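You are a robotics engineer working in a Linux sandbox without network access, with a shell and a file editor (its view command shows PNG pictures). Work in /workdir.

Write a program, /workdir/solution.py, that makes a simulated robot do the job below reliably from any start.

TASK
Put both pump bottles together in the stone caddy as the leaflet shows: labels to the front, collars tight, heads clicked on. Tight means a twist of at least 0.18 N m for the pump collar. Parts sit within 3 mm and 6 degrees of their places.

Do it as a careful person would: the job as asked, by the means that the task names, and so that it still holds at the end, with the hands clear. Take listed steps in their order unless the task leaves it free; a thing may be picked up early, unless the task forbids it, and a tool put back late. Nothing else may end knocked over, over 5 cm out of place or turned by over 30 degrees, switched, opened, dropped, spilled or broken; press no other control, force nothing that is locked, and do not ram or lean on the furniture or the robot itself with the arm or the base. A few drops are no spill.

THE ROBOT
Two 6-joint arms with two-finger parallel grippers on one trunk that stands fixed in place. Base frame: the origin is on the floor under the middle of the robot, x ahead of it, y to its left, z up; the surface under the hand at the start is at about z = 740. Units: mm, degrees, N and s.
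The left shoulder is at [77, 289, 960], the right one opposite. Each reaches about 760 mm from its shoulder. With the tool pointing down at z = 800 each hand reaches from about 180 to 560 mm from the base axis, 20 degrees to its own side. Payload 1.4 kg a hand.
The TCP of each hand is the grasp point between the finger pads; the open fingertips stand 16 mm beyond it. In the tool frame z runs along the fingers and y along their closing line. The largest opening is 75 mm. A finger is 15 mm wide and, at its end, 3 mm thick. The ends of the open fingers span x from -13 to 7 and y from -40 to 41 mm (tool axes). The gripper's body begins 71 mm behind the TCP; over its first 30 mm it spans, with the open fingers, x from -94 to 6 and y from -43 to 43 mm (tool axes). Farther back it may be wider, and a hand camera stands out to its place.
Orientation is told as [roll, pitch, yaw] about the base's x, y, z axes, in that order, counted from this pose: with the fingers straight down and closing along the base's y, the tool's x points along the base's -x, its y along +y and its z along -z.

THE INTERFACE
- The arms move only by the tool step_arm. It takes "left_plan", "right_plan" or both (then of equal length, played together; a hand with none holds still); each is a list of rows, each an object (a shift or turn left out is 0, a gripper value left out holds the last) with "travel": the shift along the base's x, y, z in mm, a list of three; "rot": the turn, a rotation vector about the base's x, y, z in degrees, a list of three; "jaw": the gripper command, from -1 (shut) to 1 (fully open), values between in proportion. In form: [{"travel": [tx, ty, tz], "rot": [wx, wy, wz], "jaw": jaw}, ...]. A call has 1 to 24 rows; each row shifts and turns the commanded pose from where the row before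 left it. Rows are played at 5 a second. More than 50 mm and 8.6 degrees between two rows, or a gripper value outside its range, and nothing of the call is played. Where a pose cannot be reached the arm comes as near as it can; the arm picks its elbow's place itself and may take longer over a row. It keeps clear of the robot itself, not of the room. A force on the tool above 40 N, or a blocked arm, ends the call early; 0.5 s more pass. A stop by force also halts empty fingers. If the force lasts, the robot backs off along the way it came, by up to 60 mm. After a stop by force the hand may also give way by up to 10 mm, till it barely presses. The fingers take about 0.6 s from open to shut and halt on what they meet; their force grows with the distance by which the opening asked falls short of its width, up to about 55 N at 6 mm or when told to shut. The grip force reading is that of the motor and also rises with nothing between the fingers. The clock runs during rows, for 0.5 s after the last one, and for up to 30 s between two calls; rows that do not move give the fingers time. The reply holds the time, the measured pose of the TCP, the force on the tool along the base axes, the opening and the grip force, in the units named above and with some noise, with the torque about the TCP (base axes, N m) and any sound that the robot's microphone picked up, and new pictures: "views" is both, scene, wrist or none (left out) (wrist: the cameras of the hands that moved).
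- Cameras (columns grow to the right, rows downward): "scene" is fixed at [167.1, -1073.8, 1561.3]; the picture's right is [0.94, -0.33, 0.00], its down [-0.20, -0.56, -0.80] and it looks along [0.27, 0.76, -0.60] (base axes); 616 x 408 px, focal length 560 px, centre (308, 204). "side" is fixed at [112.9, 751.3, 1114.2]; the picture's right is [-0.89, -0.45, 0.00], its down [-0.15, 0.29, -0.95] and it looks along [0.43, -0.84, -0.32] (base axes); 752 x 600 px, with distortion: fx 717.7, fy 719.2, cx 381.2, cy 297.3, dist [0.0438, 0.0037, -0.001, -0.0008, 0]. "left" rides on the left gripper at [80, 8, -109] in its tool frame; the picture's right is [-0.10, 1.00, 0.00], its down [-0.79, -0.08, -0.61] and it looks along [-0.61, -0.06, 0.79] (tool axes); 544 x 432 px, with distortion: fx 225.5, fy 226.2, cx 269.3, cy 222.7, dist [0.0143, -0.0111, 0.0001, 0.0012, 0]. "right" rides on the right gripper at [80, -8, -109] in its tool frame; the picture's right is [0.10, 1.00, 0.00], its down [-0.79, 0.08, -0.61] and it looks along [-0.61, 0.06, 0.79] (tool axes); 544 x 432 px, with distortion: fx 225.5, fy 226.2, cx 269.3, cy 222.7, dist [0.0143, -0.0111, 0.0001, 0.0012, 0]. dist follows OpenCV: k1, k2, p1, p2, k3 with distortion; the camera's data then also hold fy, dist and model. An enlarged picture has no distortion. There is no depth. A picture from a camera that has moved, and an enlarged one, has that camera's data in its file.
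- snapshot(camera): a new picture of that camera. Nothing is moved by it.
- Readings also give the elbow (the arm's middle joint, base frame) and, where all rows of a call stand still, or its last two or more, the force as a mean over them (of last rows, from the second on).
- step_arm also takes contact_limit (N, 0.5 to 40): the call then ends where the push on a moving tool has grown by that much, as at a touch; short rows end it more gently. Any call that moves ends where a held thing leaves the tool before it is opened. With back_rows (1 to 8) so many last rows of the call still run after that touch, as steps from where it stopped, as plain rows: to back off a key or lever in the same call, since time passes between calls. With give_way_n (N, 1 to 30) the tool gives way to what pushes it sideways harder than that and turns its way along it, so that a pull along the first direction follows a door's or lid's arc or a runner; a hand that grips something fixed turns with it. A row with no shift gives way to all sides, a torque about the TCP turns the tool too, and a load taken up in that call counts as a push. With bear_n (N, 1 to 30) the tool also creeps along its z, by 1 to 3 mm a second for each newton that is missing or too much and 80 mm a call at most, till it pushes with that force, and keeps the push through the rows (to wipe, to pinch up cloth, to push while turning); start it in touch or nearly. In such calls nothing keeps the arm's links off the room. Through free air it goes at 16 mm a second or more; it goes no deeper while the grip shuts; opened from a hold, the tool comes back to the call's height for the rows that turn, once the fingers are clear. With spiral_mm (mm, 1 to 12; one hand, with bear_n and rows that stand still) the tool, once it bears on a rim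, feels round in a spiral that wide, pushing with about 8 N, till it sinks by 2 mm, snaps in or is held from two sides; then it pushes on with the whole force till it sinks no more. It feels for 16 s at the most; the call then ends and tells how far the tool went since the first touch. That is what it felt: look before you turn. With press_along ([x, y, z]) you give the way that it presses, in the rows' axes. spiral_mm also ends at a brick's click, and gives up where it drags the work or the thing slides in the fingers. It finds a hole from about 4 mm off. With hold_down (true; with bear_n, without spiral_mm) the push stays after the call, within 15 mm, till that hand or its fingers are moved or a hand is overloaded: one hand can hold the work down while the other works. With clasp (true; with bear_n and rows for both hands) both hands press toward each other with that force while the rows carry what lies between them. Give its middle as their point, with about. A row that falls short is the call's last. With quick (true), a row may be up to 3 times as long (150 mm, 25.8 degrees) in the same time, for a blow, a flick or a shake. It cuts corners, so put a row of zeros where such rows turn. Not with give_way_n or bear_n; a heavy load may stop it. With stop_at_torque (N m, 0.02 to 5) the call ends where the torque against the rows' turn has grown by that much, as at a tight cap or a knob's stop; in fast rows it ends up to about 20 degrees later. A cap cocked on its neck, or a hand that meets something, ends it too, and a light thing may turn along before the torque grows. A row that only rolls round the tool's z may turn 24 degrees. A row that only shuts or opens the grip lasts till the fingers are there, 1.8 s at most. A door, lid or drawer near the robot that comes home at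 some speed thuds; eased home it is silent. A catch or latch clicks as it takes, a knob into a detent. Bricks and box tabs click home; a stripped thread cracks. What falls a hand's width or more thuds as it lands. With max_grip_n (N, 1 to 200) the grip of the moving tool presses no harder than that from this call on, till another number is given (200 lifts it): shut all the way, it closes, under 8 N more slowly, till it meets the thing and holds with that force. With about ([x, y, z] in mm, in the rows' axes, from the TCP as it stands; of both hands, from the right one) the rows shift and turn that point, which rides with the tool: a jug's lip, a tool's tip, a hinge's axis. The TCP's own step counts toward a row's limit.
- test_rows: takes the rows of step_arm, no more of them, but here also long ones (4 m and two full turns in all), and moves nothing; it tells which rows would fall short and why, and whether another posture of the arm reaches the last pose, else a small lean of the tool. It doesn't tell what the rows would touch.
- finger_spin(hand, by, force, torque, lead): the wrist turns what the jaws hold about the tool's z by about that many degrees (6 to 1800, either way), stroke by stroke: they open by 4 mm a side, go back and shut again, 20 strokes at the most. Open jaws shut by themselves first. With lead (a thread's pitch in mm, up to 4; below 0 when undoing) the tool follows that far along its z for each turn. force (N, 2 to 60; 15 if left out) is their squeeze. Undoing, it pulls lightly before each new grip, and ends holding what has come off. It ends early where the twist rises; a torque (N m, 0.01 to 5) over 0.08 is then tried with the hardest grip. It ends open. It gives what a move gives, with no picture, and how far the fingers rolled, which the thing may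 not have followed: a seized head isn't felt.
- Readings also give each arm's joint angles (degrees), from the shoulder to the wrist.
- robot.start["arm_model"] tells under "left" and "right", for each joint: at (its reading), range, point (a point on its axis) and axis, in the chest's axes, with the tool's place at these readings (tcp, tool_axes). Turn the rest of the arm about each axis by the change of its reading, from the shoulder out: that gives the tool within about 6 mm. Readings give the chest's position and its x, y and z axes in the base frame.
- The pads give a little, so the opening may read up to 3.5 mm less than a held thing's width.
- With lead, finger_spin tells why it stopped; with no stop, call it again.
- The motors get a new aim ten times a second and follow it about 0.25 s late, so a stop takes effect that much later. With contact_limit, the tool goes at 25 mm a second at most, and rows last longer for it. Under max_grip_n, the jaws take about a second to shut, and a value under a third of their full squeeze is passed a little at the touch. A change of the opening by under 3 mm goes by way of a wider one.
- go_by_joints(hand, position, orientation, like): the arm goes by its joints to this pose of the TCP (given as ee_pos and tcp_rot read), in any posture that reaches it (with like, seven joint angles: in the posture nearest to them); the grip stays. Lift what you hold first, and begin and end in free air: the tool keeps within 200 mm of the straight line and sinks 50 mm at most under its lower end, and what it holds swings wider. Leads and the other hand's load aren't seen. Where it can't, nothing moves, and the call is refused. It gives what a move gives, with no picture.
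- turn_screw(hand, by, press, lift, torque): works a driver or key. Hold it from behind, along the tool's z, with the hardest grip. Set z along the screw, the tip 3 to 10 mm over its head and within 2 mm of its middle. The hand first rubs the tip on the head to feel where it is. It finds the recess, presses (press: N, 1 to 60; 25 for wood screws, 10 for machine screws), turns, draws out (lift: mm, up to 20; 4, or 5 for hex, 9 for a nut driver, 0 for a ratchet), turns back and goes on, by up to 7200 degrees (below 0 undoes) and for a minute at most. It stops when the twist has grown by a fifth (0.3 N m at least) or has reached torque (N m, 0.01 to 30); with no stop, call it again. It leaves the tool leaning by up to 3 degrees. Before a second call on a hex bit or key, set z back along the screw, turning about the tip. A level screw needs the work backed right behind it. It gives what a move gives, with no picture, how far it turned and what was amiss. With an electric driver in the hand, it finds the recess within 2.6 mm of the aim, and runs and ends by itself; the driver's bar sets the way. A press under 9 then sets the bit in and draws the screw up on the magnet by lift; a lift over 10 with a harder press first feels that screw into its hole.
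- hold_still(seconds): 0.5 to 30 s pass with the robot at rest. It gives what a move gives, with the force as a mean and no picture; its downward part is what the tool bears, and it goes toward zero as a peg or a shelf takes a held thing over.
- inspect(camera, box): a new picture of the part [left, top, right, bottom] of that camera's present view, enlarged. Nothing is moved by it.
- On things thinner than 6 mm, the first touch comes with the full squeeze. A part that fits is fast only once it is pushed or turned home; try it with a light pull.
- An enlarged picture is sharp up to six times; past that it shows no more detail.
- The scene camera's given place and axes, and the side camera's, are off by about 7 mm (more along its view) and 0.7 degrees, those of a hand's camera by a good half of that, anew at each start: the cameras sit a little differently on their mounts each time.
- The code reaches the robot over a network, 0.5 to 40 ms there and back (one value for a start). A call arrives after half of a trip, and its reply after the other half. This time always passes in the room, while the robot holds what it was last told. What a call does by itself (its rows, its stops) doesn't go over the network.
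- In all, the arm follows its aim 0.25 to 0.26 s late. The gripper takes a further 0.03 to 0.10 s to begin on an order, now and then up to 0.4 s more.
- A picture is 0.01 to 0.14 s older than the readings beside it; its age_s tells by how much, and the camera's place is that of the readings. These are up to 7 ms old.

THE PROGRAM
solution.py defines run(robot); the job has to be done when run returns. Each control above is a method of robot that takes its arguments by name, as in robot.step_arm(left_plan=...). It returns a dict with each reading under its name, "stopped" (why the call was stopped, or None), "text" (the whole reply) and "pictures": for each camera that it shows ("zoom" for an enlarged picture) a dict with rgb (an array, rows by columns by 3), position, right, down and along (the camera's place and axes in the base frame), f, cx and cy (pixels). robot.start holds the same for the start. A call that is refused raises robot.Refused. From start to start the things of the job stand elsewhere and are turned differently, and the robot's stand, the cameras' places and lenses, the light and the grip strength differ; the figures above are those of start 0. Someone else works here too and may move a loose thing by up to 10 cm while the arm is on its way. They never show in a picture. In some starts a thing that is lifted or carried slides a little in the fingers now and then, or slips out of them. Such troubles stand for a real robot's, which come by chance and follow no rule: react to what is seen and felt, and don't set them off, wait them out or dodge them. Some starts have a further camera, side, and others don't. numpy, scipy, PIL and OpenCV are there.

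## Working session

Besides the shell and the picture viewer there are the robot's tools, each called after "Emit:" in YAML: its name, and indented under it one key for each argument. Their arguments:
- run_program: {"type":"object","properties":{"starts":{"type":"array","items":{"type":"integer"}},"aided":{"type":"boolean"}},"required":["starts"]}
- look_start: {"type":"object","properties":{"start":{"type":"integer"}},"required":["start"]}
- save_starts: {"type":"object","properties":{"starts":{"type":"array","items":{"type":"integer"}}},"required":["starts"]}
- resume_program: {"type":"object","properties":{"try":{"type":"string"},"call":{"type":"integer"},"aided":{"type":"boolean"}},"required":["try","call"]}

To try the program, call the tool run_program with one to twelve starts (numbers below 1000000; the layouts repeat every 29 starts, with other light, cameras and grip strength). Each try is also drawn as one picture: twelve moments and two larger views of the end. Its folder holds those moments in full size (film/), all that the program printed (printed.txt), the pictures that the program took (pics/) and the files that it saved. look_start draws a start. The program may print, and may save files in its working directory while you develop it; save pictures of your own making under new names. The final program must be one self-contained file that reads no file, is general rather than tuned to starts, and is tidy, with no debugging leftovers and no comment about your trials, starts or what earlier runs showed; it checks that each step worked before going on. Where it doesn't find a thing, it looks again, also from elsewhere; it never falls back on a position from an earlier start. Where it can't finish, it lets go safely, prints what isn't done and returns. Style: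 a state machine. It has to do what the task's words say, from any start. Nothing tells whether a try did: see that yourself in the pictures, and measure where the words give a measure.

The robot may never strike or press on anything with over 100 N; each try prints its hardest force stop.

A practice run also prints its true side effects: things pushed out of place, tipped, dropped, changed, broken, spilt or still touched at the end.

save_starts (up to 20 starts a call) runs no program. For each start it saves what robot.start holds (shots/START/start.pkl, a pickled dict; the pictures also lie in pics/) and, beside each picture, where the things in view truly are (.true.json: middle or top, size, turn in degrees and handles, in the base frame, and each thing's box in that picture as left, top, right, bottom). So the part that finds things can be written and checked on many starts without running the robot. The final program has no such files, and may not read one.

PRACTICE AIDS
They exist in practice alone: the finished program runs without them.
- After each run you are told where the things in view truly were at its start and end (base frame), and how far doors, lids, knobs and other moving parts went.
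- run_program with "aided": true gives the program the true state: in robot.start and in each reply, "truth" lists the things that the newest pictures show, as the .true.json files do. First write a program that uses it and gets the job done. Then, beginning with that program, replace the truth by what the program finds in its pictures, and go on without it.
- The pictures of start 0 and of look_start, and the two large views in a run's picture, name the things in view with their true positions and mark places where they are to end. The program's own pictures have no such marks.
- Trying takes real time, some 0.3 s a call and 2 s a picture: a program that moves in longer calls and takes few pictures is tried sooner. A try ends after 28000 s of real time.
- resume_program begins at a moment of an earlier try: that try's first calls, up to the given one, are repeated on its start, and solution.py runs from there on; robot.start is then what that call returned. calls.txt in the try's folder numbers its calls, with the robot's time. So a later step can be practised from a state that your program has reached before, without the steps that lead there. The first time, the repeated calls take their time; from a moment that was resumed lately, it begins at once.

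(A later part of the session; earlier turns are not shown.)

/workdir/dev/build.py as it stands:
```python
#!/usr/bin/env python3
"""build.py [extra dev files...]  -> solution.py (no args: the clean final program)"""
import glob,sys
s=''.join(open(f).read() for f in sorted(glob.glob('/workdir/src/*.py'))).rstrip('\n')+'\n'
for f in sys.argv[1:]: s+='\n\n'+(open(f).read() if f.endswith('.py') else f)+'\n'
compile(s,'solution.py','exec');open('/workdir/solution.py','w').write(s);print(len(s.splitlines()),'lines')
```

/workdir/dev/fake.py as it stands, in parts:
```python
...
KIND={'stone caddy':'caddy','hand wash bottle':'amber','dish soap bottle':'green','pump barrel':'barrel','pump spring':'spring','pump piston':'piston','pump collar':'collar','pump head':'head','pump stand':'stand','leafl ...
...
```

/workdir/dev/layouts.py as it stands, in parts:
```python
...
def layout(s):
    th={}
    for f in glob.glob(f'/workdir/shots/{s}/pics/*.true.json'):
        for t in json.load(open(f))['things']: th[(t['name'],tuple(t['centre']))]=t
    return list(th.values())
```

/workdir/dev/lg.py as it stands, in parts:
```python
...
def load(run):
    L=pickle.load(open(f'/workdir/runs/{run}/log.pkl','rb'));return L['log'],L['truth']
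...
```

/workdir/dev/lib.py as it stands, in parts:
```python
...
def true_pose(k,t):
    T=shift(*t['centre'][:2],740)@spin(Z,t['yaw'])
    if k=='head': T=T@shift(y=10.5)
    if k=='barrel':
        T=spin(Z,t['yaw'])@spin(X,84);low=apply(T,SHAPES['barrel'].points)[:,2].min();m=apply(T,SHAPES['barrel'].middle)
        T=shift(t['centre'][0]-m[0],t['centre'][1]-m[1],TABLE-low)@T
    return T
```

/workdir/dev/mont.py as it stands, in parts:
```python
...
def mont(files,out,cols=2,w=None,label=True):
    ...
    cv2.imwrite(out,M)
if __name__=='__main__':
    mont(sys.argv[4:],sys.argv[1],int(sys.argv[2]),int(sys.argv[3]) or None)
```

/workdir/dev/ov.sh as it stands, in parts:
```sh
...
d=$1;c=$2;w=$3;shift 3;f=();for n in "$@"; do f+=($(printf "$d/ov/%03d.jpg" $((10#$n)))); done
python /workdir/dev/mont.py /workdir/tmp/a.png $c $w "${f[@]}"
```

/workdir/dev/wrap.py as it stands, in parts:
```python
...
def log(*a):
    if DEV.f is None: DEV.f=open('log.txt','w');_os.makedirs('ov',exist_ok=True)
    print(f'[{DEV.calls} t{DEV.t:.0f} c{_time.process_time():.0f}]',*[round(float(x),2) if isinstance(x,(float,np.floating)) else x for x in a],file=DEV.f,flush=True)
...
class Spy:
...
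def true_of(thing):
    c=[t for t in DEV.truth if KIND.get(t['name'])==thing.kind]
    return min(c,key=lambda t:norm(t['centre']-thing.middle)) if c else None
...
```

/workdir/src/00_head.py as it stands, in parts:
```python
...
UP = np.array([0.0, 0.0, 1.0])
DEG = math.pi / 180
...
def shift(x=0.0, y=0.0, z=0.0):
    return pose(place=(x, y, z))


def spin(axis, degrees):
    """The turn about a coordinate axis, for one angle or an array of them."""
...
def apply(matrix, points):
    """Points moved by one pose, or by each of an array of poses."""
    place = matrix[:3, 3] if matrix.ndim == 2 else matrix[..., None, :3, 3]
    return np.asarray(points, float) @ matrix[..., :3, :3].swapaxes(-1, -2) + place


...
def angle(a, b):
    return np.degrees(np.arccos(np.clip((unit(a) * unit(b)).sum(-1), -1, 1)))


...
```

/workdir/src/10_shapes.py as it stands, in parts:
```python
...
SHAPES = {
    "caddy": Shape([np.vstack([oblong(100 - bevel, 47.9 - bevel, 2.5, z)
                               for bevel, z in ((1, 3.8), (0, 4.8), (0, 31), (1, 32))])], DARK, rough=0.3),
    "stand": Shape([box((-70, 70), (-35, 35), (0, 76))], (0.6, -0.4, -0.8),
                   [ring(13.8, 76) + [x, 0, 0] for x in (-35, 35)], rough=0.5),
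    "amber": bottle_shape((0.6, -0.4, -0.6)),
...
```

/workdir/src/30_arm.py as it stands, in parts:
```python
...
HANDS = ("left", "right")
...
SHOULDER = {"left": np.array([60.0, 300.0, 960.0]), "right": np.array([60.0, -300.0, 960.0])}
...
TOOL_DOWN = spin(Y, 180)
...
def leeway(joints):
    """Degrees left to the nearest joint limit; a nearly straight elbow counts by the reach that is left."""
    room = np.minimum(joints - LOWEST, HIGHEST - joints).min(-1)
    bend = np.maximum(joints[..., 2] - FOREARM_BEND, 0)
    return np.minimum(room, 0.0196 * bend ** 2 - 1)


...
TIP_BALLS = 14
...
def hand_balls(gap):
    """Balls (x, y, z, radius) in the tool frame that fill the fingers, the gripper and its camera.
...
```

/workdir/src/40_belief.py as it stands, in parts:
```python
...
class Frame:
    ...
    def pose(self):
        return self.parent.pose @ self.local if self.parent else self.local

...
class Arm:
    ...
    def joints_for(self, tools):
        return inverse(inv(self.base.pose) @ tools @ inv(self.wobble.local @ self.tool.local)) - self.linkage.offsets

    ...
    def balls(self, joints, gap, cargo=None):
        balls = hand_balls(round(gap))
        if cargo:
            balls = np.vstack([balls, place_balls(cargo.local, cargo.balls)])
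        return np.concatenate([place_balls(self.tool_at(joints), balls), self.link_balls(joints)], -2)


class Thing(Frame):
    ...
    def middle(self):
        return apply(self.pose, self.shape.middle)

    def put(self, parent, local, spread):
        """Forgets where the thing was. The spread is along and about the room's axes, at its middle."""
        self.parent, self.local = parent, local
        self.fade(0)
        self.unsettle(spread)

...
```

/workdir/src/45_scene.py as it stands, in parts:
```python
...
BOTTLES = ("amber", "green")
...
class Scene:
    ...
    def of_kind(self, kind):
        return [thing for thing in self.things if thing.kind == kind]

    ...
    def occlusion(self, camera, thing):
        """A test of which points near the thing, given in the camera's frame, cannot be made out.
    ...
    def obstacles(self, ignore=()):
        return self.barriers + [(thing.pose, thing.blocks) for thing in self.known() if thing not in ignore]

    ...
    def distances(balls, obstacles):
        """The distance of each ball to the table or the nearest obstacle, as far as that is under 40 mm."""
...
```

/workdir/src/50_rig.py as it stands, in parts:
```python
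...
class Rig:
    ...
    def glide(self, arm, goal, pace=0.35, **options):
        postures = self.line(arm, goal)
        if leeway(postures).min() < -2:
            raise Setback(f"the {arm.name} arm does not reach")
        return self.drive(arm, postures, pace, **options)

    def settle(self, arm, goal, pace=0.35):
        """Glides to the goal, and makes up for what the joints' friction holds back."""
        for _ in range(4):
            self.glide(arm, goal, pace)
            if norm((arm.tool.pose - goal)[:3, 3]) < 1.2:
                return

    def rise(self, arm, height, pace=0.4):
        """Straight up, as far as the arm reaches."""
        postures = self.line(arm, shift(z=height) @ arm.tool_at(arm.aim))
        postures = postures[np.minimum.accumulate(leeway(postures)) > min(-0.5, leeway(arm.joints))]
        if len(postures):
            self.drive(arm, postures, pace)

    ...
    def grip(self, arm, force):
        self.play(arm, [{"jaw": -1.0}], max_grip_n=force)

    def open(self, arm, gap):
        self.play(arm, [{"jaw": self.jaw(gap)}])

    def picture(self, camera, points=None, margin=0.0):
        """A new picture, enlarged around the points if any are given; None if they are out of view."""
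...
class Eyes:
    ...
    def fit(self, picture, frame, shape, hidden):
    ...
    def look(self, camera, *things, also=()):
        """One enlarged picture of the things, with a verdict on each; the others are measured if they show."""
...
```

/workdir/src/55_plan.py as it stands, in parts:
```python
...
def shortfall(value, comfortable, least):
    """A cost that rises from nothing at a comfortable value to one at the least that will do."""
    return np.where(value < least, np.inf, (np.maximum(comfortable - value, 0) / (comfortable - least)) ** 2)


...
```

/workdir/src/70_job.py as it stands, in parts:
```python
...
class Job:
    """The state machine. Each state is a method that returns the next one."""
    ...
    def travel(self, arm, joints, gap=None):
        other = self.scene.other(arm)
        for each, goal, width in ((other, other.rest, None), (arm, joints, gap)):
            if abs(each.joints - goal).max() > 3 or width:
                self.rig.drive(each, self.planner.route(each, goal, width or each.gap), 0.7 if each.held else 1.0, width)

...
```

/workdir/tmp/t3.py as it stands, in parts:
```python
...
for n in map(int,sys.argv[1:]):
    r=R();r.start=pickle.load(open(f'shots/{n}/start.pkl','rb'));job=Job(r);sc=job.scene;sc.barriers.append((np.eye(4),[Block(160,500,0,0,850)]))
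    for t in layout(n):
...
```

View /workdir/start0/pics/000_scene.png

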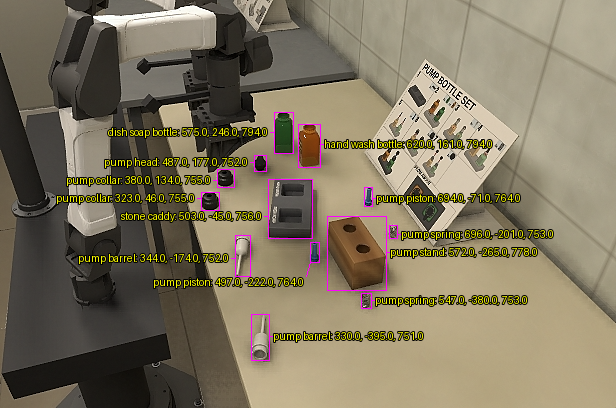

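```bash
cd /workdir; for f in exp/e5.py exp/e8.py exp/e9.py exp/e10.py; do echo "### $f"; cat $f; done; python - <<'E'
from dev.layouts import layout
for t in layout(3): print(t)
E
```

```text
### exp/e5.py
def strokes(job,thing,socket,height):
    best=[]
    for arm in job.scene.arms:
        cost=job.planner.grip_costs(arm,thing,socket.pose@shift(z=height),10,ignore=[t for t in job.scene.things if t.rides_on(socket) and t is not socket])
        for j in range(cost.shape[1]):
            for i in range(36):
                n=0;worst=0
                while n<36 and cost[(i-n)%36,j]<3.5: n+=1
                if n>2: best.append((n-1,arm.name,GRIP_LEANS[0,j],i,j))
    best.sort(reverse=True)
    seen=set()
    for b in best:
        if b[1:3] not in seen: seen.add(b[1:3]);log(b)
    return best[0]
def run(robot):
    import traceback
    job=load_state('/workdir/runs/013_start9/st/264_choose.pkl',Spy(robot));rig=job.rig
    try:
        side='green';thing=job.stacks[side][4];socket=job.socket(side)
        n,name,lean,i,j=strokes(job,thing,socket,101)
        arm=[a for a in job.scene.arms if a.name==name][0];G=grips('collar')[i,j]
        h=101.0;done=False
        job.travel(arm,arm.joints_for(socket.pose@shift(z=h+40)@G),55)
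        for k in range(6):
            rig.glide(arm,socket.pose@shift(z=h)@G)
            thing.unsettle((1,1,3,1,1,0));job.eyes.look(arm.camera,thing);h=thing.local[2,3];log('H',h)
            rig.settle(arm,socket.pose@shift(z=h)@G)
            rig.grip(arm,30)
            for a in range(0,n*10,30):
                st=rig.drive(arm,arm.joints_for(socket.pose@shift(z=h-1)@spin(Z,-np.linspace(a,min(a+30,n*10),4)[1:])@G),0.8,touching=True,stop_at_torque=0.4)
                log('turn',a+30,[t for t in DEV.last.get('truth',[]) if 'collar' in t['name']])
                if st: done=True;break
            rig.picture(job.scene.fixed_cameras[1]);log([(t['name'],t['centre'],t['yaw'],t.get('tilt')) for t in DEV.truth if t['centre'][2]>780 and abs(t['centre'][1]+188)<20 or 'caddy' in t['name']])
            rig.open(arm,55)
            if done: break
            rig.drive(arm,arm.joints_for(socket.pose@shift(z=h)@spin(Z,-np.linspace(n*10,0,n+1)[1:])@G),1)
        rig.rise(arm,40)
        thing.unsettle((1,1,3,1,1,0));job.eyes.look(arm.camera,thing);log('H',thing.local[2,3])
    except Exception: log(traceback.format_exc())
### exp/e8.py
def jac(q):
    T=forward(q);S=forward(q+0.01*np.eye(6))
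    return np.c_[(S[:,:3,3]-T[:3,3])/1000/(0.01*DEG),rotvec(S@inv(T))/0.01].T
def run(robot):
    import traceback,pickle
    job=resume('017_start9/st/25_grasp.pkl',robot);rig=job.rig;D=[]
    try:
        socket=job.socket('green');stack=job.stacks['green'];m=job.move
        HANDLING['head']=HANDLING['head']._replace(force=55)
        job.grasp()
        arm,thing=m.arm,m.thing;host=stack[3]
        def at(h):
            o=apply(inv(socket.pose)@host.pose,[0,0,48]);return socket.pose@shift(*o[:2],h)@inv(thing.local)
        job.travel(arm,arm.joints_for(at(175)))
        job.eyes.look(arm.camera,host,thing)
        rig.glide(arm,at(163))
        for c in [arm.camera]+job.scene.fixed_cameras: job.eyes.look(c,host,thing)
        rig.settle(arm,at(159))
        rig.glide(arm,at(152),0.06,touching=True)
        dump_state(job,f'st/{DEV.calls}_press.pkl')
        K=np.array([80,80,80,10,10,10.]);k=np.array([1,1,1,1,1,1.])
        for F in range(2,40,2):
            h=(inv(socket.pose)@thing.pose)[2,3];q=arm.joints_for(at(h))
            foot=apply(forward(q)@thing.local,[0,0,10])-forward(q)[:3,3];f=np.array([0,0,-F])
            st=rig.drive(arm,[q+np.degrees(jac(q).T@np.r_[f,np.cross(foot/1000,f)]/K)],0.06,touching=True)
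            r=rig.reply;tau=-jac(arm.joints).T@np.r_[r['right_contact_force'],r['right_ft_torque']];D.append((arm.aim-arm.joints,tau))
            log('F',F,'is',unscrew(inv(socket.pose)@thing.pose),'dq',arm.aim-arm.joints,'tau',tau,truths('head','piston','dish').split(';',0)[0].replace('piston [517, -84, 880] z[856, 904] y165 t0;',''),rig.reply.get('heard'))
            if st or rig.reply.get('heard'): break
        D=np.array(D);log('K',[np.polyfit(np.radians(D[:,0,i]),D[:,1,i],1)[0].round(1) for i in range(6)])
        h=(inv(socket.pose)@thing.pose)[2,3];rig.drive(arm,[arm.joints_for(at(h))],0.2,touching=True)
        job.release(arm,socket,(1,1,5,1,1,2))
        rig.rise(arm,40)
        for c in [arm.camera]+job.scene.fixed_cameras: job.eyes.look(c,thing)
        log('H',unscrew(thing.local),truths('head','piston'))
    except Exception: log(traceback.format_exc())
### exp/e9.py
def run(robot):
    import traceback,pickle
    job=resume('019_start9/st/14_press.pkl',robot);rig=job.rig;D=[]
    try:
        socket=job.socket('green');m=job.move;arm,thing=m.arm,m.thing;arm.held=None;thing.put(socket,shift(z=144.6),(.5,.5,.5,1,1,1))
        G=m.grip;rig.settle(arm,thing.pose@G);rig.grip(arm,20)
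        rig.drive(arm,arm.joints_for(thing.pose@spin(Z,np.linspace(0,40,5))@G),.5,touching=True);log('R',truths('head','piston','dish'))
        rig.drive(arm,arm.joints_for(thing.pose@spin(Z,np.linspace(40,0,5))@G),.5,touching=True);log('R',truths('head','piston','dish'))
        rig.glide(arm,shift(z=8)@thing.pose@G,.1,touching=True);log('R',truths('head','piston','dish'))
        rig.glide(arm,thing.pose@G,.1,touching=True)
        rig.open(arm,46);rig.rise(arm,40);log('R',truths('head','piston','dish'))
        side='amber';thing=job.stacks[side][4];socket=job.socket(side)
        n,name,lean,i,j=strokes(job,thing,socket,101);log('R',n,name,lean);G=grips('collar')[i,j]
        h=101.0
        job.travel(arm,arm.joints_for(socket.pose@shift(z=h+60)@G),55)
        def arc(a,b): return arm.joints_for(socket.pose@shift(z=h-1)@spin(Z,-np.linspace(a,b,2+int(abs(a-b)/10))[1:])@G)
        def now(): return -heading((inv(socket.pose)@arm.tool.pose@inv(G))[:3,0])%360
        rig.glide(arm,socket.pose@shift(z=h)@G)
        for k in range(9):
            rig.grip(arm,30)
            st=rig.drive(arm,arc(0,n*10),0.8,touching=True,stop_at_torque=0.25);a=now()
            log('R',a,truths('collar','wash','caddy'))
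            if st: break
            rig.open(arm,55);h-=n*10/180
            rig.drive(arm,arc(a,0),1)
        rig.open(arm,55);rig.drive(arm,arc(a,30),1);rig.grip(arm,200)
        for a in range(33,100,3):
            st=rig.drive(arm,arc(a-3,a),0.3,touching=True)
            log('R',a,now(),rig.reply['right_ft_torque'],rig.reply.get('heard'),[t['yaw'] for t in DEV.last['truth'] if any(w in t['name'] for w in ('collar','wash','caddy'))])
            if st or rig.reply.get('heard') or rig.reply['right_ft_torque'][2]>1.3: break
        rig.open(arm,55);rig.rise(arm,60)
        P=shift(400,-330,740)@spin(Z,20)@TOOL_DOWN@spin(Y,-25)@shift(z=-16);job.travel(arm,arm.joints_for(shift(z=40)@P),0.1)
        rig.glide(arm,P,.2,touching=True);q=arm.joints_for(shift(z=-2)@P);rng=np.random.default_rng(0)
        for k in range(40):
            f=np.r_[rng.normal(0,.25,2),-1]*rng.uniform(2,12)
            rig.drive(arm,[q+np.degrees(jac(q).T@np.r_[f,0,0,0]/[80,80,80,20,20,20])+rng.normal(0,[0,0,0,.3,.3,2])],.2,touching=True)
            r=rig.reply;tau=-jac(arm.joints).T@np.r_[r['right_contact_force'],r['right_ft_torque']];D.append((arm.aim-arm.joints,tau))
        rig.drive(arm,[q],.2,touching=True);rig.rise(arm,50)
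        D=np.array(D);log('R K',[(float(np.polyfit(np.radians(D[:,0,i]),D[:,1,i],1)[0].round(1)),float(np.corrcoef(D[:,0,i],D[:,1,i])[0,1].round(2))) for i in range(6)]);np.save('D.npy',D)
    except Exception: log(traceback.format_exc())
### exp/e10.py
def run(robot):
    import traceback,pickle
    DEV.pics=False;job=Job(Spy(robot));rig=job.rig;sc=job.scene;out={'start':robot.start,'views':{}};tr={}
    def grab(c,tag):
        r=robot.snapshot(camera=c.name);w=r['pictures'][c.name];tr.update({(t['name'],tuple(t['centre'])):t for t in r['truth']})
        W,H=c.size;M=np.zeros((H*6,W*6,3),np.uint8);p=Picture(c,w);M[:]=cv2.resize(p.rgb,None,fx=6,fy=6,interpolation=cv2.INTER_CUBIC)
        for i in range(6):
            for j in range(6):
                b=[int(i*W/6),int(j*H/6),math.ceil((i+1)*W/6),math.ceil((j+1)*H/6)]
                g=np.stack(np.meshgrid(np.linspace(b[0],b[2],8),np.linspace(b[1],b[3],8)),-1).reshape(-1,2);P=np.vstack([p.on_level(g,z) for z in (740,800)])
                if not ((P[:,0]>240)&(P[:,0]<850)&(P[:,1]>-700)&(P[:,1]<430)).any(): continue
                z=robot.inspect(camera=c.name,box=b)['pictures']['zoom'];k=6*w['f']/z['f']
                A=np.array([[k,0,6*w['cx']-.5-k*(z['cx']-.5)],[0,k,6*w['cy']-.5-k*(z['cy']-.5)]])
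                im=np.ascontiguousarray(z['rgb']);m=cv2.warpAffine(np.ones(im.shape[:2],np.uint8),A,(W*6,H*6),flags=cv2.INTER_NEAREST)>0
                M[m]=cv2.warpAffine(im,A,(W*6,H*6),flags=cv2.INTER_CUBIC,borderMode=cv2.BORDER_REPLICATE)[m]
        cv2.imwrite(tag+'.jpg',M[...,::-1],[1,97,cv2.IMWRITE_JPEG_SAMPLING_FACTOR,cv2.IMWRITE_JPEG_SAMPLING_FACTOR_444]);out['views'][tag]=(c.name,w,{k:v for k,v in rig.reply.items() if k!='pictures'})
    try:
        for a in sc.arms: rig.drive(a,[a.rest])
        for c in sc.fixed_cameras: grab(c,c.name)
        for a in sc.arms:
            s=SIDE[a.name]
            for tag,q in (('near',[-22*s,-25,100,84,0,0]),('far',[-12*s,5,70,82,0,0])):
                rig.drive(a,[np.array(q,float)]);grab(a.camera,a.name+'_'+tag)
            rig.drive(a,[a.rest])
        out['truth']=list(tr.values());pickle.dump(out,open('views.pkl','wb'))
    except Exception: log(traceback.format_exc());print('ERR')
{'name': 'stone caddy', 'centre': [436.0, -164.0, 756.0], 'size': [200.0, 96.0, 32.0], 'yaw': -100.0, 'tilt': 0, 'foot_top_z': [740.0, 772.0], 'box': [-19, 188, 33, 243]}
{'name': 'hand wash bottle', 'centre': [540.0, 73.0, 794.0], 'size': [50.0, 50.0, 108.0], 'yaw': -48.0, 'tilt': 0, 'foot_top_z': [740.0, 848.0], 'box': [80, 230, 137, 293]}
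{'name': 'pump barrel', 'centre': [704.0, -369.0, 752.0], 'size': [32.0, 32.0, 106.0], 'yaw': 164.0, 'tilt': 84, 'foot_top_z': [730.0, 774.0], 'box': [-19, 294, 5, 309]}
{'name': 'pump spring', 'centre': [398.0, -343.0, 753.0], 'size': [17.0, 17.0, 26.0], 'yaw': 76.0, 'tilt': 0, 'foot_top_z': [740.0, 766.0]}
{'name': 'pump piston', 'centre': [556.0, -578.0, 764.0], 'size': [19.0, 19.0, 48.0], 'yaw': 12.0, 'tilt': 0, 'foot_top_z': [740.0, 788.0]}
{'name': 'dish soap bottle', 'centre': [583.0, 197.0, 794.0], 'size': [50.0, 50.0, 108.0], 'yaw': -106.0, 'tilt': 0, 'foot_top_z': [740.0, 848.0], 'box': [173, 243, 182, 252]}
{'name': 'pump barrel', 'centre': [353.0, -462.0, 751.0], 'size': [32.0, 32.0, 106.0], 'yaw': 18.0, 'tilt': 84, 'foot_top_z': [727.0, 776.0]}
{'name': 'pump spring', 'centre': [291.0, -450.0, 753.0], 'size': [17.0, 17.0, 26.0], 'yaw': -45.0, 'tilt': 0, 'foot_top_z': [740.0, 766.0]}
{'name': 'pump piston', 'centre': [347.0, -345.0, 764.0], 'size': [19.0, 19.0, 48.0], 'yaw': -124.0, 'tilt': 0, 'foot_top_z': [740.0, 788.0]}
{'name': 'pump collar', 'centre': [398.0, -10.0, 755.0], 'size': [42.0, 42.0, 30.0], 'yaw': -117.0, 'tilt': 0, 'foot_top_z': [740.0, 769.0], 'box': [1, 171, 43, 202]}
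{'name': 'pump head', 'centre': [327.0, 97.0, 752.0], 'size': [34.0, 55.0, 25.0], 'yaw': -51.0, 'tilt': 0, 'foot_top_z': [740.0, 765.0], 'box': [30, 121, 82, 158]}
{'name': 'pump collar', 'centre': [422.0, 69.0, 755.0], 'size': [42.0, 42.0, 30.0], 'yaw': -59.0, 'tilt': 0, 'foot_top_z': [740.0, 769.0], 'box': [62, 181, 98, 211]}
{'name': 'pump head', 'centre': [350.0, 211.0, 752.0], 'size': [34.0, 55.0, 25.0], 'yaw': -81.0, 'tilt': 0, 'foot_top_z': [740.0, 765.0], 'box': [132, 130, 165, 169]}
{'name': 'pump stand', 'centre': [572.0, -365.0, 778.0], 'size': [140.0, 70.0, 76.0], 'yaw': -90.0, 'tilt': 0, 'foot_top_z': [740.0, 816.0]}
```

```bash
cd /workdir; export OMP_NUM_THREADS=1 OPENBLAS_NUM_THREADS=1; cat > dev/top.py <<'E'
from dev.lib import *
from dev.fake import KIND
from dev.layouts import layout
from dev.mont import mont
import sys
COL=dict(caddy=(90,90,90),stand=(40,90,150),amber=(0,120,255),green=(0,160,0),barrel=(255,255,255),spring=(255,0,255),piston=(255,80,0),collar=(0,0,0),head=(0,0,160))
def top(n,k=.5):
    im=np.full((int(700*k),int(1100*k),3),(170,200,215),np.uint8)
    px=lambda p:np.c_[(430-p[:,1])*k,(930-p[:,0])*k].astype(np.int32)
    for s in HANDS:
        for r in(500,600,700): cv2.circle(im,tuple(px(SHOULDER[s][None])[0].tolist()),int(r*k),(140,160,170),1)
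    for t in layout(n):
        kd=KIND[t['name']]
        if kd=='leaflet': cv2.polylines(im,[px(apply(shift(*t['centre'])@spin(Z,t['yaw']),[[-210,-96,0],[210,-96,0],[210,96,0],[-210,96,0]]))],1,(255,255,255));continue
        for so in SHAPES[kd].solids: cv2.fillConvexPoly(im,cv2.convexHull(px(apply(true_pose(kd,t),so.points))),COL[kd])
    cv2.putText(im,str(n),(3,18),0,.6,(0,0,0),2);return im
if __name__=='__main__': mont([top(int(n)) for n in sys.argv[1:]],'tmp/a.png',3)
E
python -m dev.top 1 3 5 6 7 10 15 16 17
```

```text
(no output)
```

View /workdir/tmp/a.png

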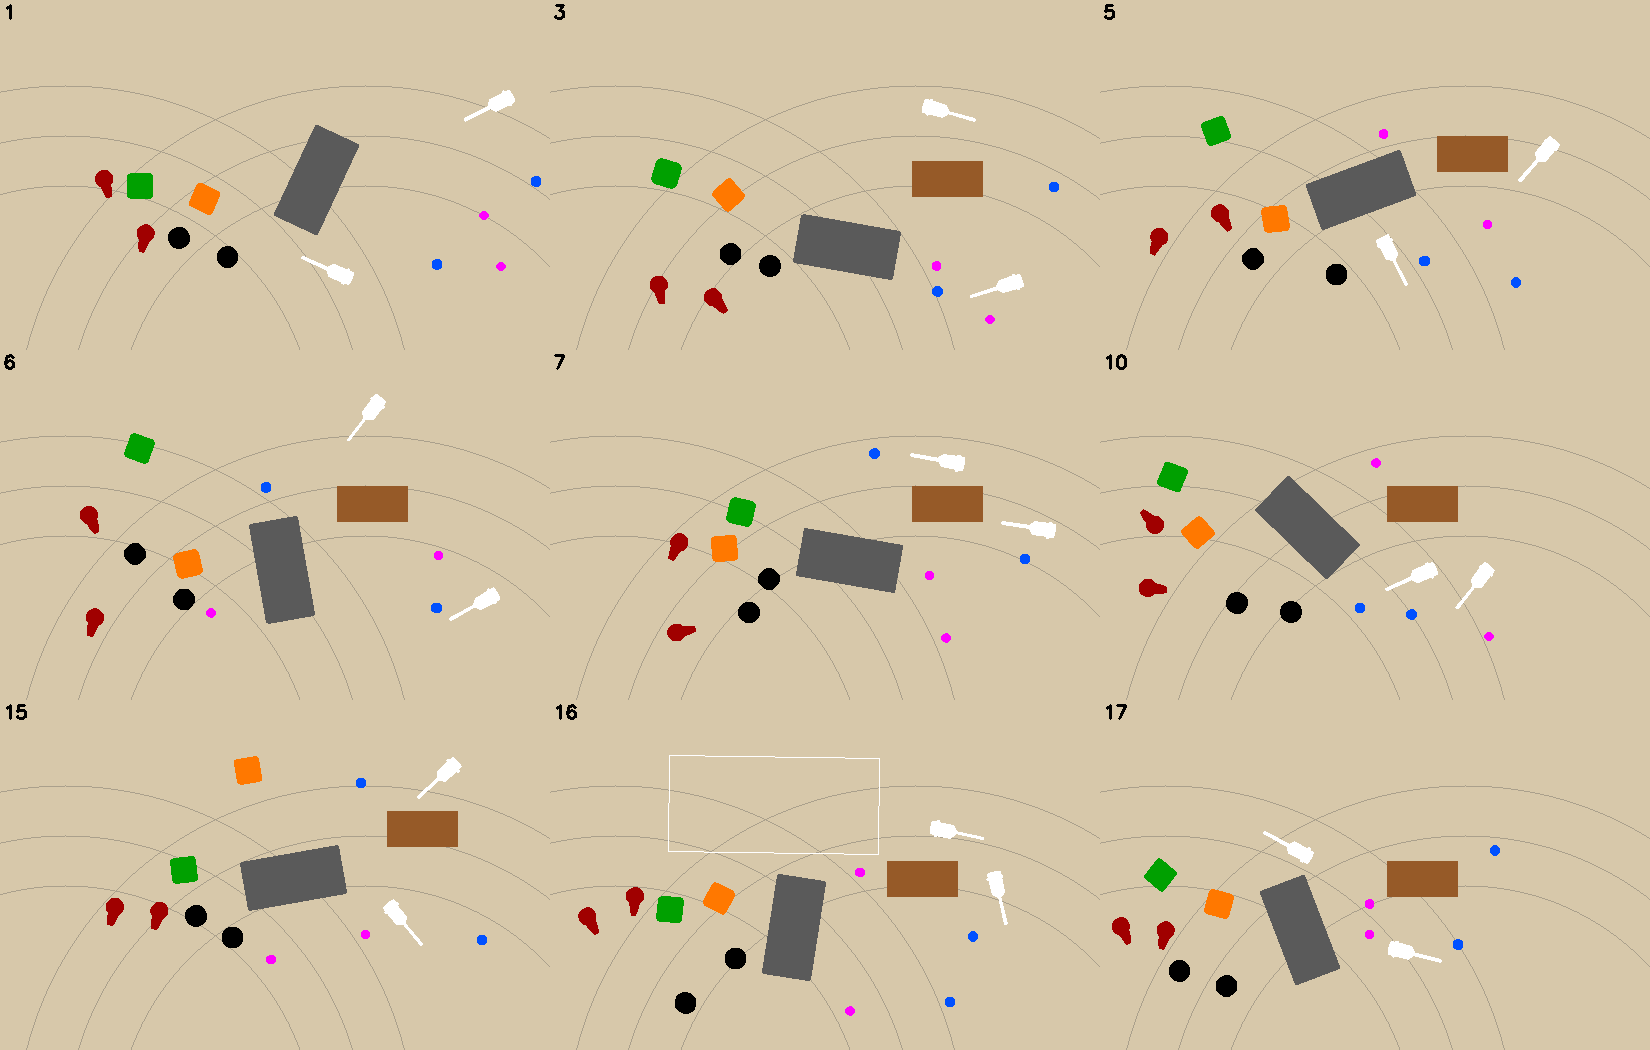

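```bash
cd /workdir; export OMP_NUM_THREADS=1 OPENBLAS_NUM_THREADS=1
cat > tmp/t4.py <<'E'
from dev.lib import *
from dev.fake import KIND
from dev.layouts import layout
import pickle,sys,time
class R: pass
TU,LE=np.meshgrid(np.arange(0,360,5.),np.arange(-120,121,5.),indexing='ij')
for n,kind in ((1,'barrel'),(3,'barrel'),(6,'barrel'),(7,'barrel'),(15,'barrel'),(16,'barrel'),(17,'barrel'),(5,'spring'),(10,'spring'),(15,'piston'),(18,'spring')):
    r=R();r.start=pickle.load(open(f'shots/{n}/start.pkl','rb'));job=Job(r);sc=job.scene
    for t in layout(n):
        k=KIND[t['name']]
        if k=='leaflet': continue
        th=[x for x in sc.of_kind(k) if not x.known][0];th.put(None,true_pose(k,t),(1,1,.2,.2,.2,1));th.known=True
    th=max([t for t in sc.of_kind(kind) if t.known],key=lambda t:t.middle[0])
    for late in (0,1):
      if late:
        for s in BOTTLES: sc.of_kind(s)[0].put(job.pockets[s],np.eye(4),np.zeros(6))
      s=''
      for z,w,d,room in {'barrel':[(96,32.4,8,14),(96,32.4,5,9),(75,26,5,9),(48,5.7,6,10),(20,5.7,5,10)],'spring':[(22,16.8,8,14),(22,16.8,4,9)],'piston':[(35,11.2,8,14),(43,11.2,5,9)]}[kind]:
        G=shift(z=z)@spin(Z,TU+90)@TOOL_DOWN@spin(Y,-LE)@shift(1.5,0,d-16);T=th.pose@G;fit=T[...,2,2]<.3;best=(np.inf,)
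        for arm in sc.arms:
            J=arm.joints_for(np.array([shift(z=l)@T[fit] for l in (0,20,40)]));lw=leeway(J).min(0);ok=lw>2
            if not ok.any(): continue
            rm=sc.distances(arm.balls(J[:,ok],w+room),sc.obstacles()).min(0);a,b=rm[:,:TIP_BALLS].min(1),rm[:,TIP_BALLS:].min(1)
            c=4*shortfall(lw[ok],20,2)+shortfall(a,5,-2)*3+4*shortfall(b,14,0)
            i=np.argmin(c) if np.isfinite(c).any() else np.argmax(np.minimum(a+2,b))
            if c[i]<best[0] or len(best)==1: best=(c[i],arm.name[0],lw[ok][i],a[i],b[i],rm[i,TIP_BALLS:].argmin()+TIP_BALLS,angle(T[fit][ok][i,:3,2],-UP),90-angle(T[fit][ok][i,:3,1],UP))
        s+=f' | z{z}d{d} '+(f'c{best[0]:.1f}{best[1]} lw{best[2]:.0f} tip{best[3]:.0f} b{best[4]:.0f}#{best[5]} {best[6]:.0f}/{best[7]:.0f}' if len(best)>1 else 'far')
      if kind!='barrel' or late: print(n,kind,late,s)
print(len(hand_balls(30)),hand_balls(30)[14:20],hand_balls(30)[-10:])
E
python tmp/t4.py
```

```text
1 barrel 1  | z96d8 cinfr lw4 tip-11 b-31#104 72/-69 | z96d5 cinfr lw3 tip-9 b-4#14 68/59 | z75d5 cinfr lw7 tip-5 b0#14 56/45 | z48d6 c4.9r lw20 tip-2 b4#14 53/40 | z20d5 cinfr lw10 tip-3 b5#14 43/25
3 barrel 1  | z96d8 cinfr lw12 tip-3 b-1#66 31/30 | z96d5 c3.9r lw19 tip-2 b6#15 43/-30 | z75d5 c4.3r lw16 tip-2 b6#14 35/-35 | z48d6 c4.6r lw20 tip-1 b4#81 36/-30 | z20d5 c6.2r lw15 tip-2 b1#81 35/-35
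6 barrel 1  | z96d8 far | z96d5 far | z75d5 cinfr lw2 tip-14 b-67#104 78/-74 | z48d6 cinfr lw2 tip-2 b-54#104 70/-64 | z20d5 cinfr lw7 tip-4 b-24#104 53/40
7 barrel 1  | z96d8 cinfr lw25 tip-11 b-26#60 71/69 | z96d5 cinfr lw2 tip-8 b-23#63 65/59 | z75d5 cinfr lw3 tip0 b-22#61 30/-30 | z48d6 cinfr lw5 tip-1 b-14#103 51/-45 | z20d5 cinfr lw14 tip-3 b-5#80 41/-40
15 barrel 1  | z96d8 far | z96d5 far | z75d5 cinfr lw5 tip-14 b-55#82 78/-74 | z48d6 cinfr lw3 tip-2 b-41#79 68/59 | z20d5 cinfr lw18 tip-4 b-41#79 56/45
16 barrel 1  | z96d8 cinfr lw5 tip-1 b-8#81 26/-20 | z96d5 cinfr lw2 tip3 b-4#81 23/-20 | z75d5 cinfr lw5 tip2 b-7#81 23/-20 | z48d6 c3.2r lw19 tip1 b4#66 32/25 | z20d5 c2.9r lw28 tip-1 b8#15 26/25
17 barrel 1  | z96d8 c6.8r lw3 tip4 b2#37 39/-5 | z96d5 c2.8r lw15 tip4 b3#37 40/-10 | z75d5 c3.0l lw26 tip0 b6#14 30/-30 | z48d6 c3.5l lw25 tip1 b3#21 30/-30 | z20d5 c5.8l lw9 tip-2 b6#14 31/-25
5 spring 0  | z22d8 c0.6r lw41 tip7 b8#14 45/0 | z22d4 c0.9r lw47 tip5 b8#14 50/0
5 spring 1  | z22d8 cinfl lw9 tip7 b-54#90 75/0 | z22d4 cinfl lw2 tip4 b-40#90 70/0
10 spring 0  | z22d8 cinfr lw8 tip7 b-8#78 45/0 | z22d4 cinfr lw13 tip5 b-5#88 45/0
10 spring 1  | z22d8 cinfr lw8 tip7 b-8#78 45/0 | z22d4 cinfr lw13 tip5 b-5#88 45/0
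15 piston 0  | z35d8 c2.9r lw9 tip7 b6#78 55/0 | z43d5 c1.0r lw27 tip4 b7#78 60/0
15 piston 1  | z35d8 c2.9r lw9 tip7 b6#78 55/0 | z43d5 c1.0r lw27 tip4 b7#78 60/0
18 spring 0  | z22d8 cinfr lw14 tip7 b-1#90 55/0 | z22d4 c3.2r lw20 tip4 b1#90 55/0
18 spring 1  | z22d8 cinfr lw14 tip7 b-1#90 55/0 | z22d4 c3.2r lw20 tip4 b1#90 55/0
92 [[  3.82 -17.18   3.     2.36]
 [  3.82  17.18   3.     2.36]
 [-21.18 -17.68  -4.     3.25]
 [-21.18  17.68  -4.     3.25]
 [ -8.93 -17.68  -4.     3.03]
 [ -8.93  17.68  -4.     3.03]] [[ -44.      0.   -105.     33.02]
 [ -44.      0.   -135.     33.73]
 [ -44.      0.   -165.     34.45]
 [ -83.      0.    -98.     21.34]
 [   0.      0.   -120.     15.2 ]
 [  20.      0.   -120.     15.24]
 [  40.      0.   -120.     15.36]
 [  60.      0.   -120.     15.55]
 [  88.     -7.   -120.     22.9 ]
 [  88.      7.   -120.     22.9 ]]
```

```bash
cd /workdir; export OMP_NUM_THREADS=1 OPENBLAS_NUM_THREADS=1; cat > tmp/t5.py <<'E'
from dev.lib import *
from dev.fake import KIND
from dev.layouts import layout
import pickle,sys,time
class R: pass
TU,LE=np.meshgrid(np.arange(0,360,4.),np.arange(-180,180,4.),indexing='ij')
for n,kind in ((6,'barrel'),(7,'barrel'),(15,'barrel'),(10,'spring'),(18,'spring'),(5,'spring')):
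    r=R();r.start=pickle.load(open(f'shots/{n}/start.pkl','rb'));job=Job(r);sc=job.scene
    for t in layout(n):
        k=KIND[t['name']]
        if k=='leaflet': continue
        th=[x for x in sc.of_kind(k) if not x.known][0];th.put(None,true_pose(k,t),(1,1,.2,.2,.2,1));th.known=True
    th=max([t for t in sc.of_kind(kind) if t.known],key=lambda t:t.middle[0])
    for s in BOTTLES: sc.of_kind(s)[0].put(job.pockets[s],np.eye(4),np.zeros(6))
    for z,w,d,room in {'barrel':[(96,32.4,5,9),(75,26,5,9),(48,5.7,6,10),(25,5.7,5,10),(8,5.7,4,10)],'spring':[(22,16.8,6,10)]}[kind]:
      s=''
      for sk in (0,10,20,30,45,60):
        G=np.array([shift(z=z)@spin(Z,TU+90)@spin(X,e*sk)@TOOL_DOWN@spin(Y,-LE)@shift(1.5,0,d-16) for e in (-1,1)]);T=th.pose@G;fit=T[...,2,2]<.1;best=(-np.inf,)
        for arm in sc.arms:
            J=arm.joints_for(np.array([shift(z=l)@T[fit] for l in (0,30)]));lw=leeway(J).min(0);ok=lw>1
            if not ok.any(): continue
            rm=sc.distances(arm.balls(J[:,ok],w+room+15*math.tan(sk*DEG)),sc.obstacles([th])).min(0);a,b=rm[:,:TIP_BALLS].min(1),rm[:,TIP_BALLS:].min(1)
            c=np.minimum(3*(a+4),b);i=np.argmax(c)
            if c[i]>best[0]: best=(c[i],arm.name[0],lw[ok][i],a[i],b[i],rm[i,TIP_BALLS:].argmin()+TIP_BALLS,angle(T[fit][ok][i,:3,2],-UP),90-angle(T[fit][ok][i,:3,1],UP))
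        s+=f' | {sk}: '+(f'{best[1]} lw{best[2]:.0f} t{best[3]:.0f} b{best[4]:.0f}#{best[5]} {best[6]:.0f}/{best[7]:.0f}' if len(best)>1 else 'far')
      print(n,kind,z,s)
E
python tmp/t5.py; grep -h -i "stand" runs/013_start9/*.txt | head -5; ls runs/013_start9
```

```text
6 barrel 96  | 0: far | 10: far | 20: far | 30: far | 45: far | 60: far
6 barrel 75  | 0: r lw1 t-4 b-54#104 67/36 | 10: r lw1 t-10 b-51#104 75/-68 | 20: r lw1 t-9 b-50#104 75/-75 | 30: r lw2 t3 b-52#104 69/7 | 45: r lw1 t-2 b-53#104 69/-18 | 60: r lw1 t-1 b-63#104 75/-13
6 barrel 48  | 0: r lw4 t-2 b-33#104 58/36 | 10: r lw3 t-1 b-30#104 60/22 | 20: r lw4 t-4 b-20#69 66/-61 | 30: r lw1 t-4 b-24#91 61/-61 | 45: r lw3 t-7 b-32#104 54/-48 | 60: r lw1 t-9 b-30#104 57/-35
6 barrel 25  | 0: r lw2 t-3 b-13#104 51/28 | 10: r lw5 t-4 b-16#104 52/32 | 20: r lw6 t-4 b-15#104 50/-40 | 30: r lw5 t-6 b-5#104 55/-53 | 45: r lw2 t-8 b-15#104 46/-43 | 60: r lw4 t-11 b-20#104 53/-35
6 barrel 8  | 0: r lw7 t-4 b-8#104 49/24 | 10: r lw4 t-5 b-5#104 47/29 | 20: r lw3 t-6 b-6#104 47/32 | 30: r lw2 t-6 b-4#81 45/-41 | 45: r lw3 t-8 b-10#104 42/-41 | 60: r lw2 t-10 b-19#66 37/33
7 barrel 96  | 0: r lw20 t-7 b-23#60 70/67 | 10: r lw2 t-8 b-16#80 66/66 | 20: r lw6 t-10 b-18#80 69/64 | 30: r lw6 t-10 b-19#80 69/52 | 45: r lw9 t-9 b-18#80 56/38 | 60: r lw3 t-5 b-16#79 44/24
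7 barrel 75  | 0: r lw1 t-0 b-22#61 29/-28 | 10: r lw1 t-1 b-22#58 34/26 | 20: r lw3 t-8 b-21#103 65/-64 | 30: r lw4 t-9 b-20#81 53/-53 | 45: r lw4 t-11 b-18#80 52/-47 | 60: r lw1 t5 b-17#61 40/-1
7 barrel 48  | 0: r lw8 t-1 b-15#80 50/-44 | 10: r lw6 t-2 b-13#80 50/-48 | 20: r lw5 t-3 b-12#103 54/-54 | 30: r lw8 t-4 b-12#89 54/-53 | 45: r lw3 t-8 b-13#79 57/-49 | 60: r lw9 t-9 b-15#88 49/-33
7 barrel 25  | 0: r lw6 t-2 b-8#54 43/-40 | 10: r lw8 t-3 b-1#80 45/-44 | 20: r lw11 t-4 b-6#80 43/-43 | 30: r lw5 t-6 b-9#91 48/-47 | 45: r lw12 t-7 b-11#89 43/-34 | 60: r lw3 t-8 b-14#78 44/23
7 barrel 8  | 0: r lw16 t-3 b-2#46 41/-40 | 10: r lw9 t-3 b3#46 40/-40 | 20: r lw14 t-4 b-2#81 40/-31 | 30: r lw11 t-4 b-5#65 40/-24 | 45: r lw7 t-4 b-8#90 53/10 | 60: r lw1 t-2 b-8#60 53/-3
15 barrel 96  | 0: r lw1 t-6 b-39#86 75/48 | 10: r lw1 t-9 b-38#82 73/56 | 20: r lw2 t-10 b-45#83 70/-70 | 30: r lw1 t-12 b-43#82 70/-65 | 45: r lw1 t-11 b-39#91 76/-45 | 60: far
15 barrel 75  | 0: r lw2 t-8 b-41#91 78/67 | 10: r lw6 t-6 b-32#87 69/40 | 20: r lw1 t-9 b-32#78 61/58 | 30: r lw5 t-10 b-32#82 59/-58 | 45: r lw3 t-12 b-28#81 62/-51 | 60: r lw1 t-10 b-32#91 68/-30
15 barrel 48  | 0: r lw2 t-2 b-40#79 65/56 | 10: r lw6 t-3 b-38#79 62/41 | 20: r lw2 t1 b-36#87 62/-6 | 30: r lw5 t-1 b-30#78 62/-13 | 45: r lw4 t-5 b-28#81 59/-27 | 60: r lw1 t-4 b-38#81 58/-17
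15 barrel 25  | 0: r lw2 t-3 b-37#78 49/24 | 10: r lw1 t-1 b-32#78 54/7 | 20: r lw2 t-0 b-29#78 53/2 | 30: r lw2 t-1 b-28#78 51/4 | 45: r lw1 t-0 b-27#78 52/1 | 60: r lw3 t-0 b-32#81 56/-1
15 barrel 8  | 0: r lw2 t-2 b-36#60 56/4 | 10: r lw2 t-3 b-35#60 59/-9 | 20: r lw4 t-8 b-33#78 73/-51 | 30: r lw1 t-8 b-30#79 66/-65 | 45: r lw5 t-3 b-29#60 48/-7 | 60: r lw2 t-1 b-35#61 51/1
10 spring 22  | 0: r lw9 t13 b-5#79 44/0 | 10: r lw7 t10 b-5#60 45/-10 | 20: r lw1 t7 b-2#60 51/-20 | 30: r lw3 t5 b-0#89 48/-30 | 45: r lw28 t1 b3#81 45/-45 | 60: r lw27 t-6 b-9#104 61/-60
18 spring 22  | 0: r lw6 t13 b9#90 52/0 | 10: r lw12 t10 b7#90 53/10 | 20: r lw3 t7 b14#15 51/-20 | 30: r lw2 t6 b13#17 38/-30 | 45: r lw17 t1 b9#17 46/-45 | 60: r lw30 t-6 b-4#104 60/60
5 spring 22  | 0: r lw2 t13 b1#81 32/0 | 10: r lw1 t11 b2#89 33/10 | 20: r lw4 t8 b6#89 37/20 | 30: r lw2 t5 b9#81 43/30 | 45: r lw7 t0 b0#104 48/45 | 60: r lw50 t-7 b-19#82 66/60
[6 t3 c1]   fit 4 scene stand m0.94 s1.00 x3 step [13.3 -3.8 -7.6  0.2  0.4 -0.1] scale 2.1
[6 t3 c1]        stand at [ 621.1 -365.5  778. ] tilt 0.0 yaw -90.0 TRUE d=[-0.9 -0.5 -0. ] tilt 0 yaw -90.0
[10 t3 c1]   fit 8 side stand m0.78 s1.00 x6 step [-12.5  12.3  -3.5  -0.2  -0.2   0.1] scale 3.4
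[10 t3 c1]        stand at [ 622.  -363.9  778.1] tilt 0.1 yaw -90.0 TRUE d=[0.  1.1 0.1] tilt 0 yaw -90.0
calls.txt
film
film.png
log.txt
ov
pics
printed.txt
solution.py
st
```

```bash
cd /workdir; export OMP_NUM_THREADS=1 OPENBLAS_NUM_THREADS=1; cat > exp/e11.py <<'E'
def run(robot):
    import traceback
    job=Job(Spy(robot));rig=job.rig;sc=job.scene
    try:
        job.survey();th=sc.things[1];arm=sc.arms[1]
        T=th.pose
        if T[1,0]<0: th.local=T@spin(Z,180)
        G=shift(z=67)@spin(Z,-90)@TOOL_DOWN@spin(Y,-25)@shift(0,0,-16)
        log(arm.joints_for(th.pose@G),leeway(arm.joints_for(th.pose@G)))
        job.travel(arm,arm.joints_for(shift(z=40)@th.pose@G),67)
        job.eyes.look(arm.camera,th);rig.settle(arm,shift(z=14)@th.pose@G);job.eyes.look(arm.camera,th);rig.settle(arm,shift(z=14)@th.pose@G)
        rig.settle(arm,th.pose@G,.15);job.eyes.look(arm.camera,th)
        rig.grip(arm,200)
        for k in range(3):
            rig.glide(arm,shift(z=10+10*k)@th.pose@G,.1,touching=True);rig.picture(sc.fixed_cameras[0]);log('R',true_of(th))
        job.eyes.fit(rig.picture(arm.camera),th,th.shape,sc.occlusion(arm.camera,th))
        rig.glide(arm,th.pose@G,.1,touching=True);rig.open(arm,67);rig.rise(arm,40)
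    except Exception: log(traceback.format_exc());print('ERR')
E
python dev/build.py dev/wrap.py dev/state.py dev/aid.py exp/e11.py
```

```text
1421 lines
```

Emit:
run_program:
  starts: [7]
  aided: true

```text
start 7: the program ran to its end; ended at 27 s after 37 calls; force stops 0; side effects: none; picture: runs/022_start7/film.png
truly, at the start (base frame, mm): stone caddy middle [509.0, -169.0, 756.0], turned 80.0 degrees; hand wash bottle middle [533.0, 81.0, 794.0], turned -89.0 degrees; pump barrel middle [711.0, -344.0, 752.0], turned -10.0 degrees; pump spring middle [354.0, -362.0, 753.0], turned -109.0 degrees; pump piston middle [512.0, -520.0, 764.0], turned -93.0 degrees; dish soap bottle middle [606.0, 48.0, 794.0], turned -103.0 degrees; pump barrel middle [576.0, -526.0, 752.0], turned -9.0 degrees; pump spring middle [479.0, -329.0, 753.0], turned 130.0 degrees; pump piston middle [723.0, -219.0, 764.0], turned -164.0 degrees; pump collar middle [472.0, -8.0, 755.0], turned -40.0 degrees; pump head middle [367.0, 167.0, 752.0], turned 11.0 degrees; pump collar middle [405.0, 32.0, 755.0], turned -89.0 degrees; pump head middle [536.0, 176.0, 752.0], turned -116.0 degrees; pump stand middle [622.0, -365.0, 778.0], turned -90.0 degrees
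truly, at the end (base frame, mm): stone caddy middle [509.0, -169.0, 756.0], turned 80.0 degrees; hand wash bottle middle [533.0, 81.0, 794.0], turned -89.0 degrees; pump barrel middle [713.0, -344.0, 751.0], turned -10.0 degrees; pump spring middle [354.0, -362.0, 753.0], turned -109.0 degrees; pump piston middle [512.0, -520.0, 764.0], turned -93.0 degrees; dish soap bottle middle [606.0, 48.0, 794.0], turned -103.0 degrees; pump barrel middle [575.0, -526.0, 751.0], turned -9.0 degrees; pump spring middle [479.0, -329.0, 753.0], turned 130.0 degrees; pump piston middle [723.0, -219.0, 764.0], turned -164.0 degrees; pump collar middle [472.0, -8.0, 755.0], turned -40.0 degrees; pump head middle [367.0, 167.0, 752.0], turned 11.0 degrees; pump collar middle [405.0, 32.0, 755.0], turned -89.0 degrees; pump head middle [536.0, 176.0, 752.0], turned -116.0 degrees; pump stand middle [617.0, -365.0, 778.0], turned -90.0 degrees; leaflet middle [864.0, -219.0, 873.0], turned -87.0 degrees
```

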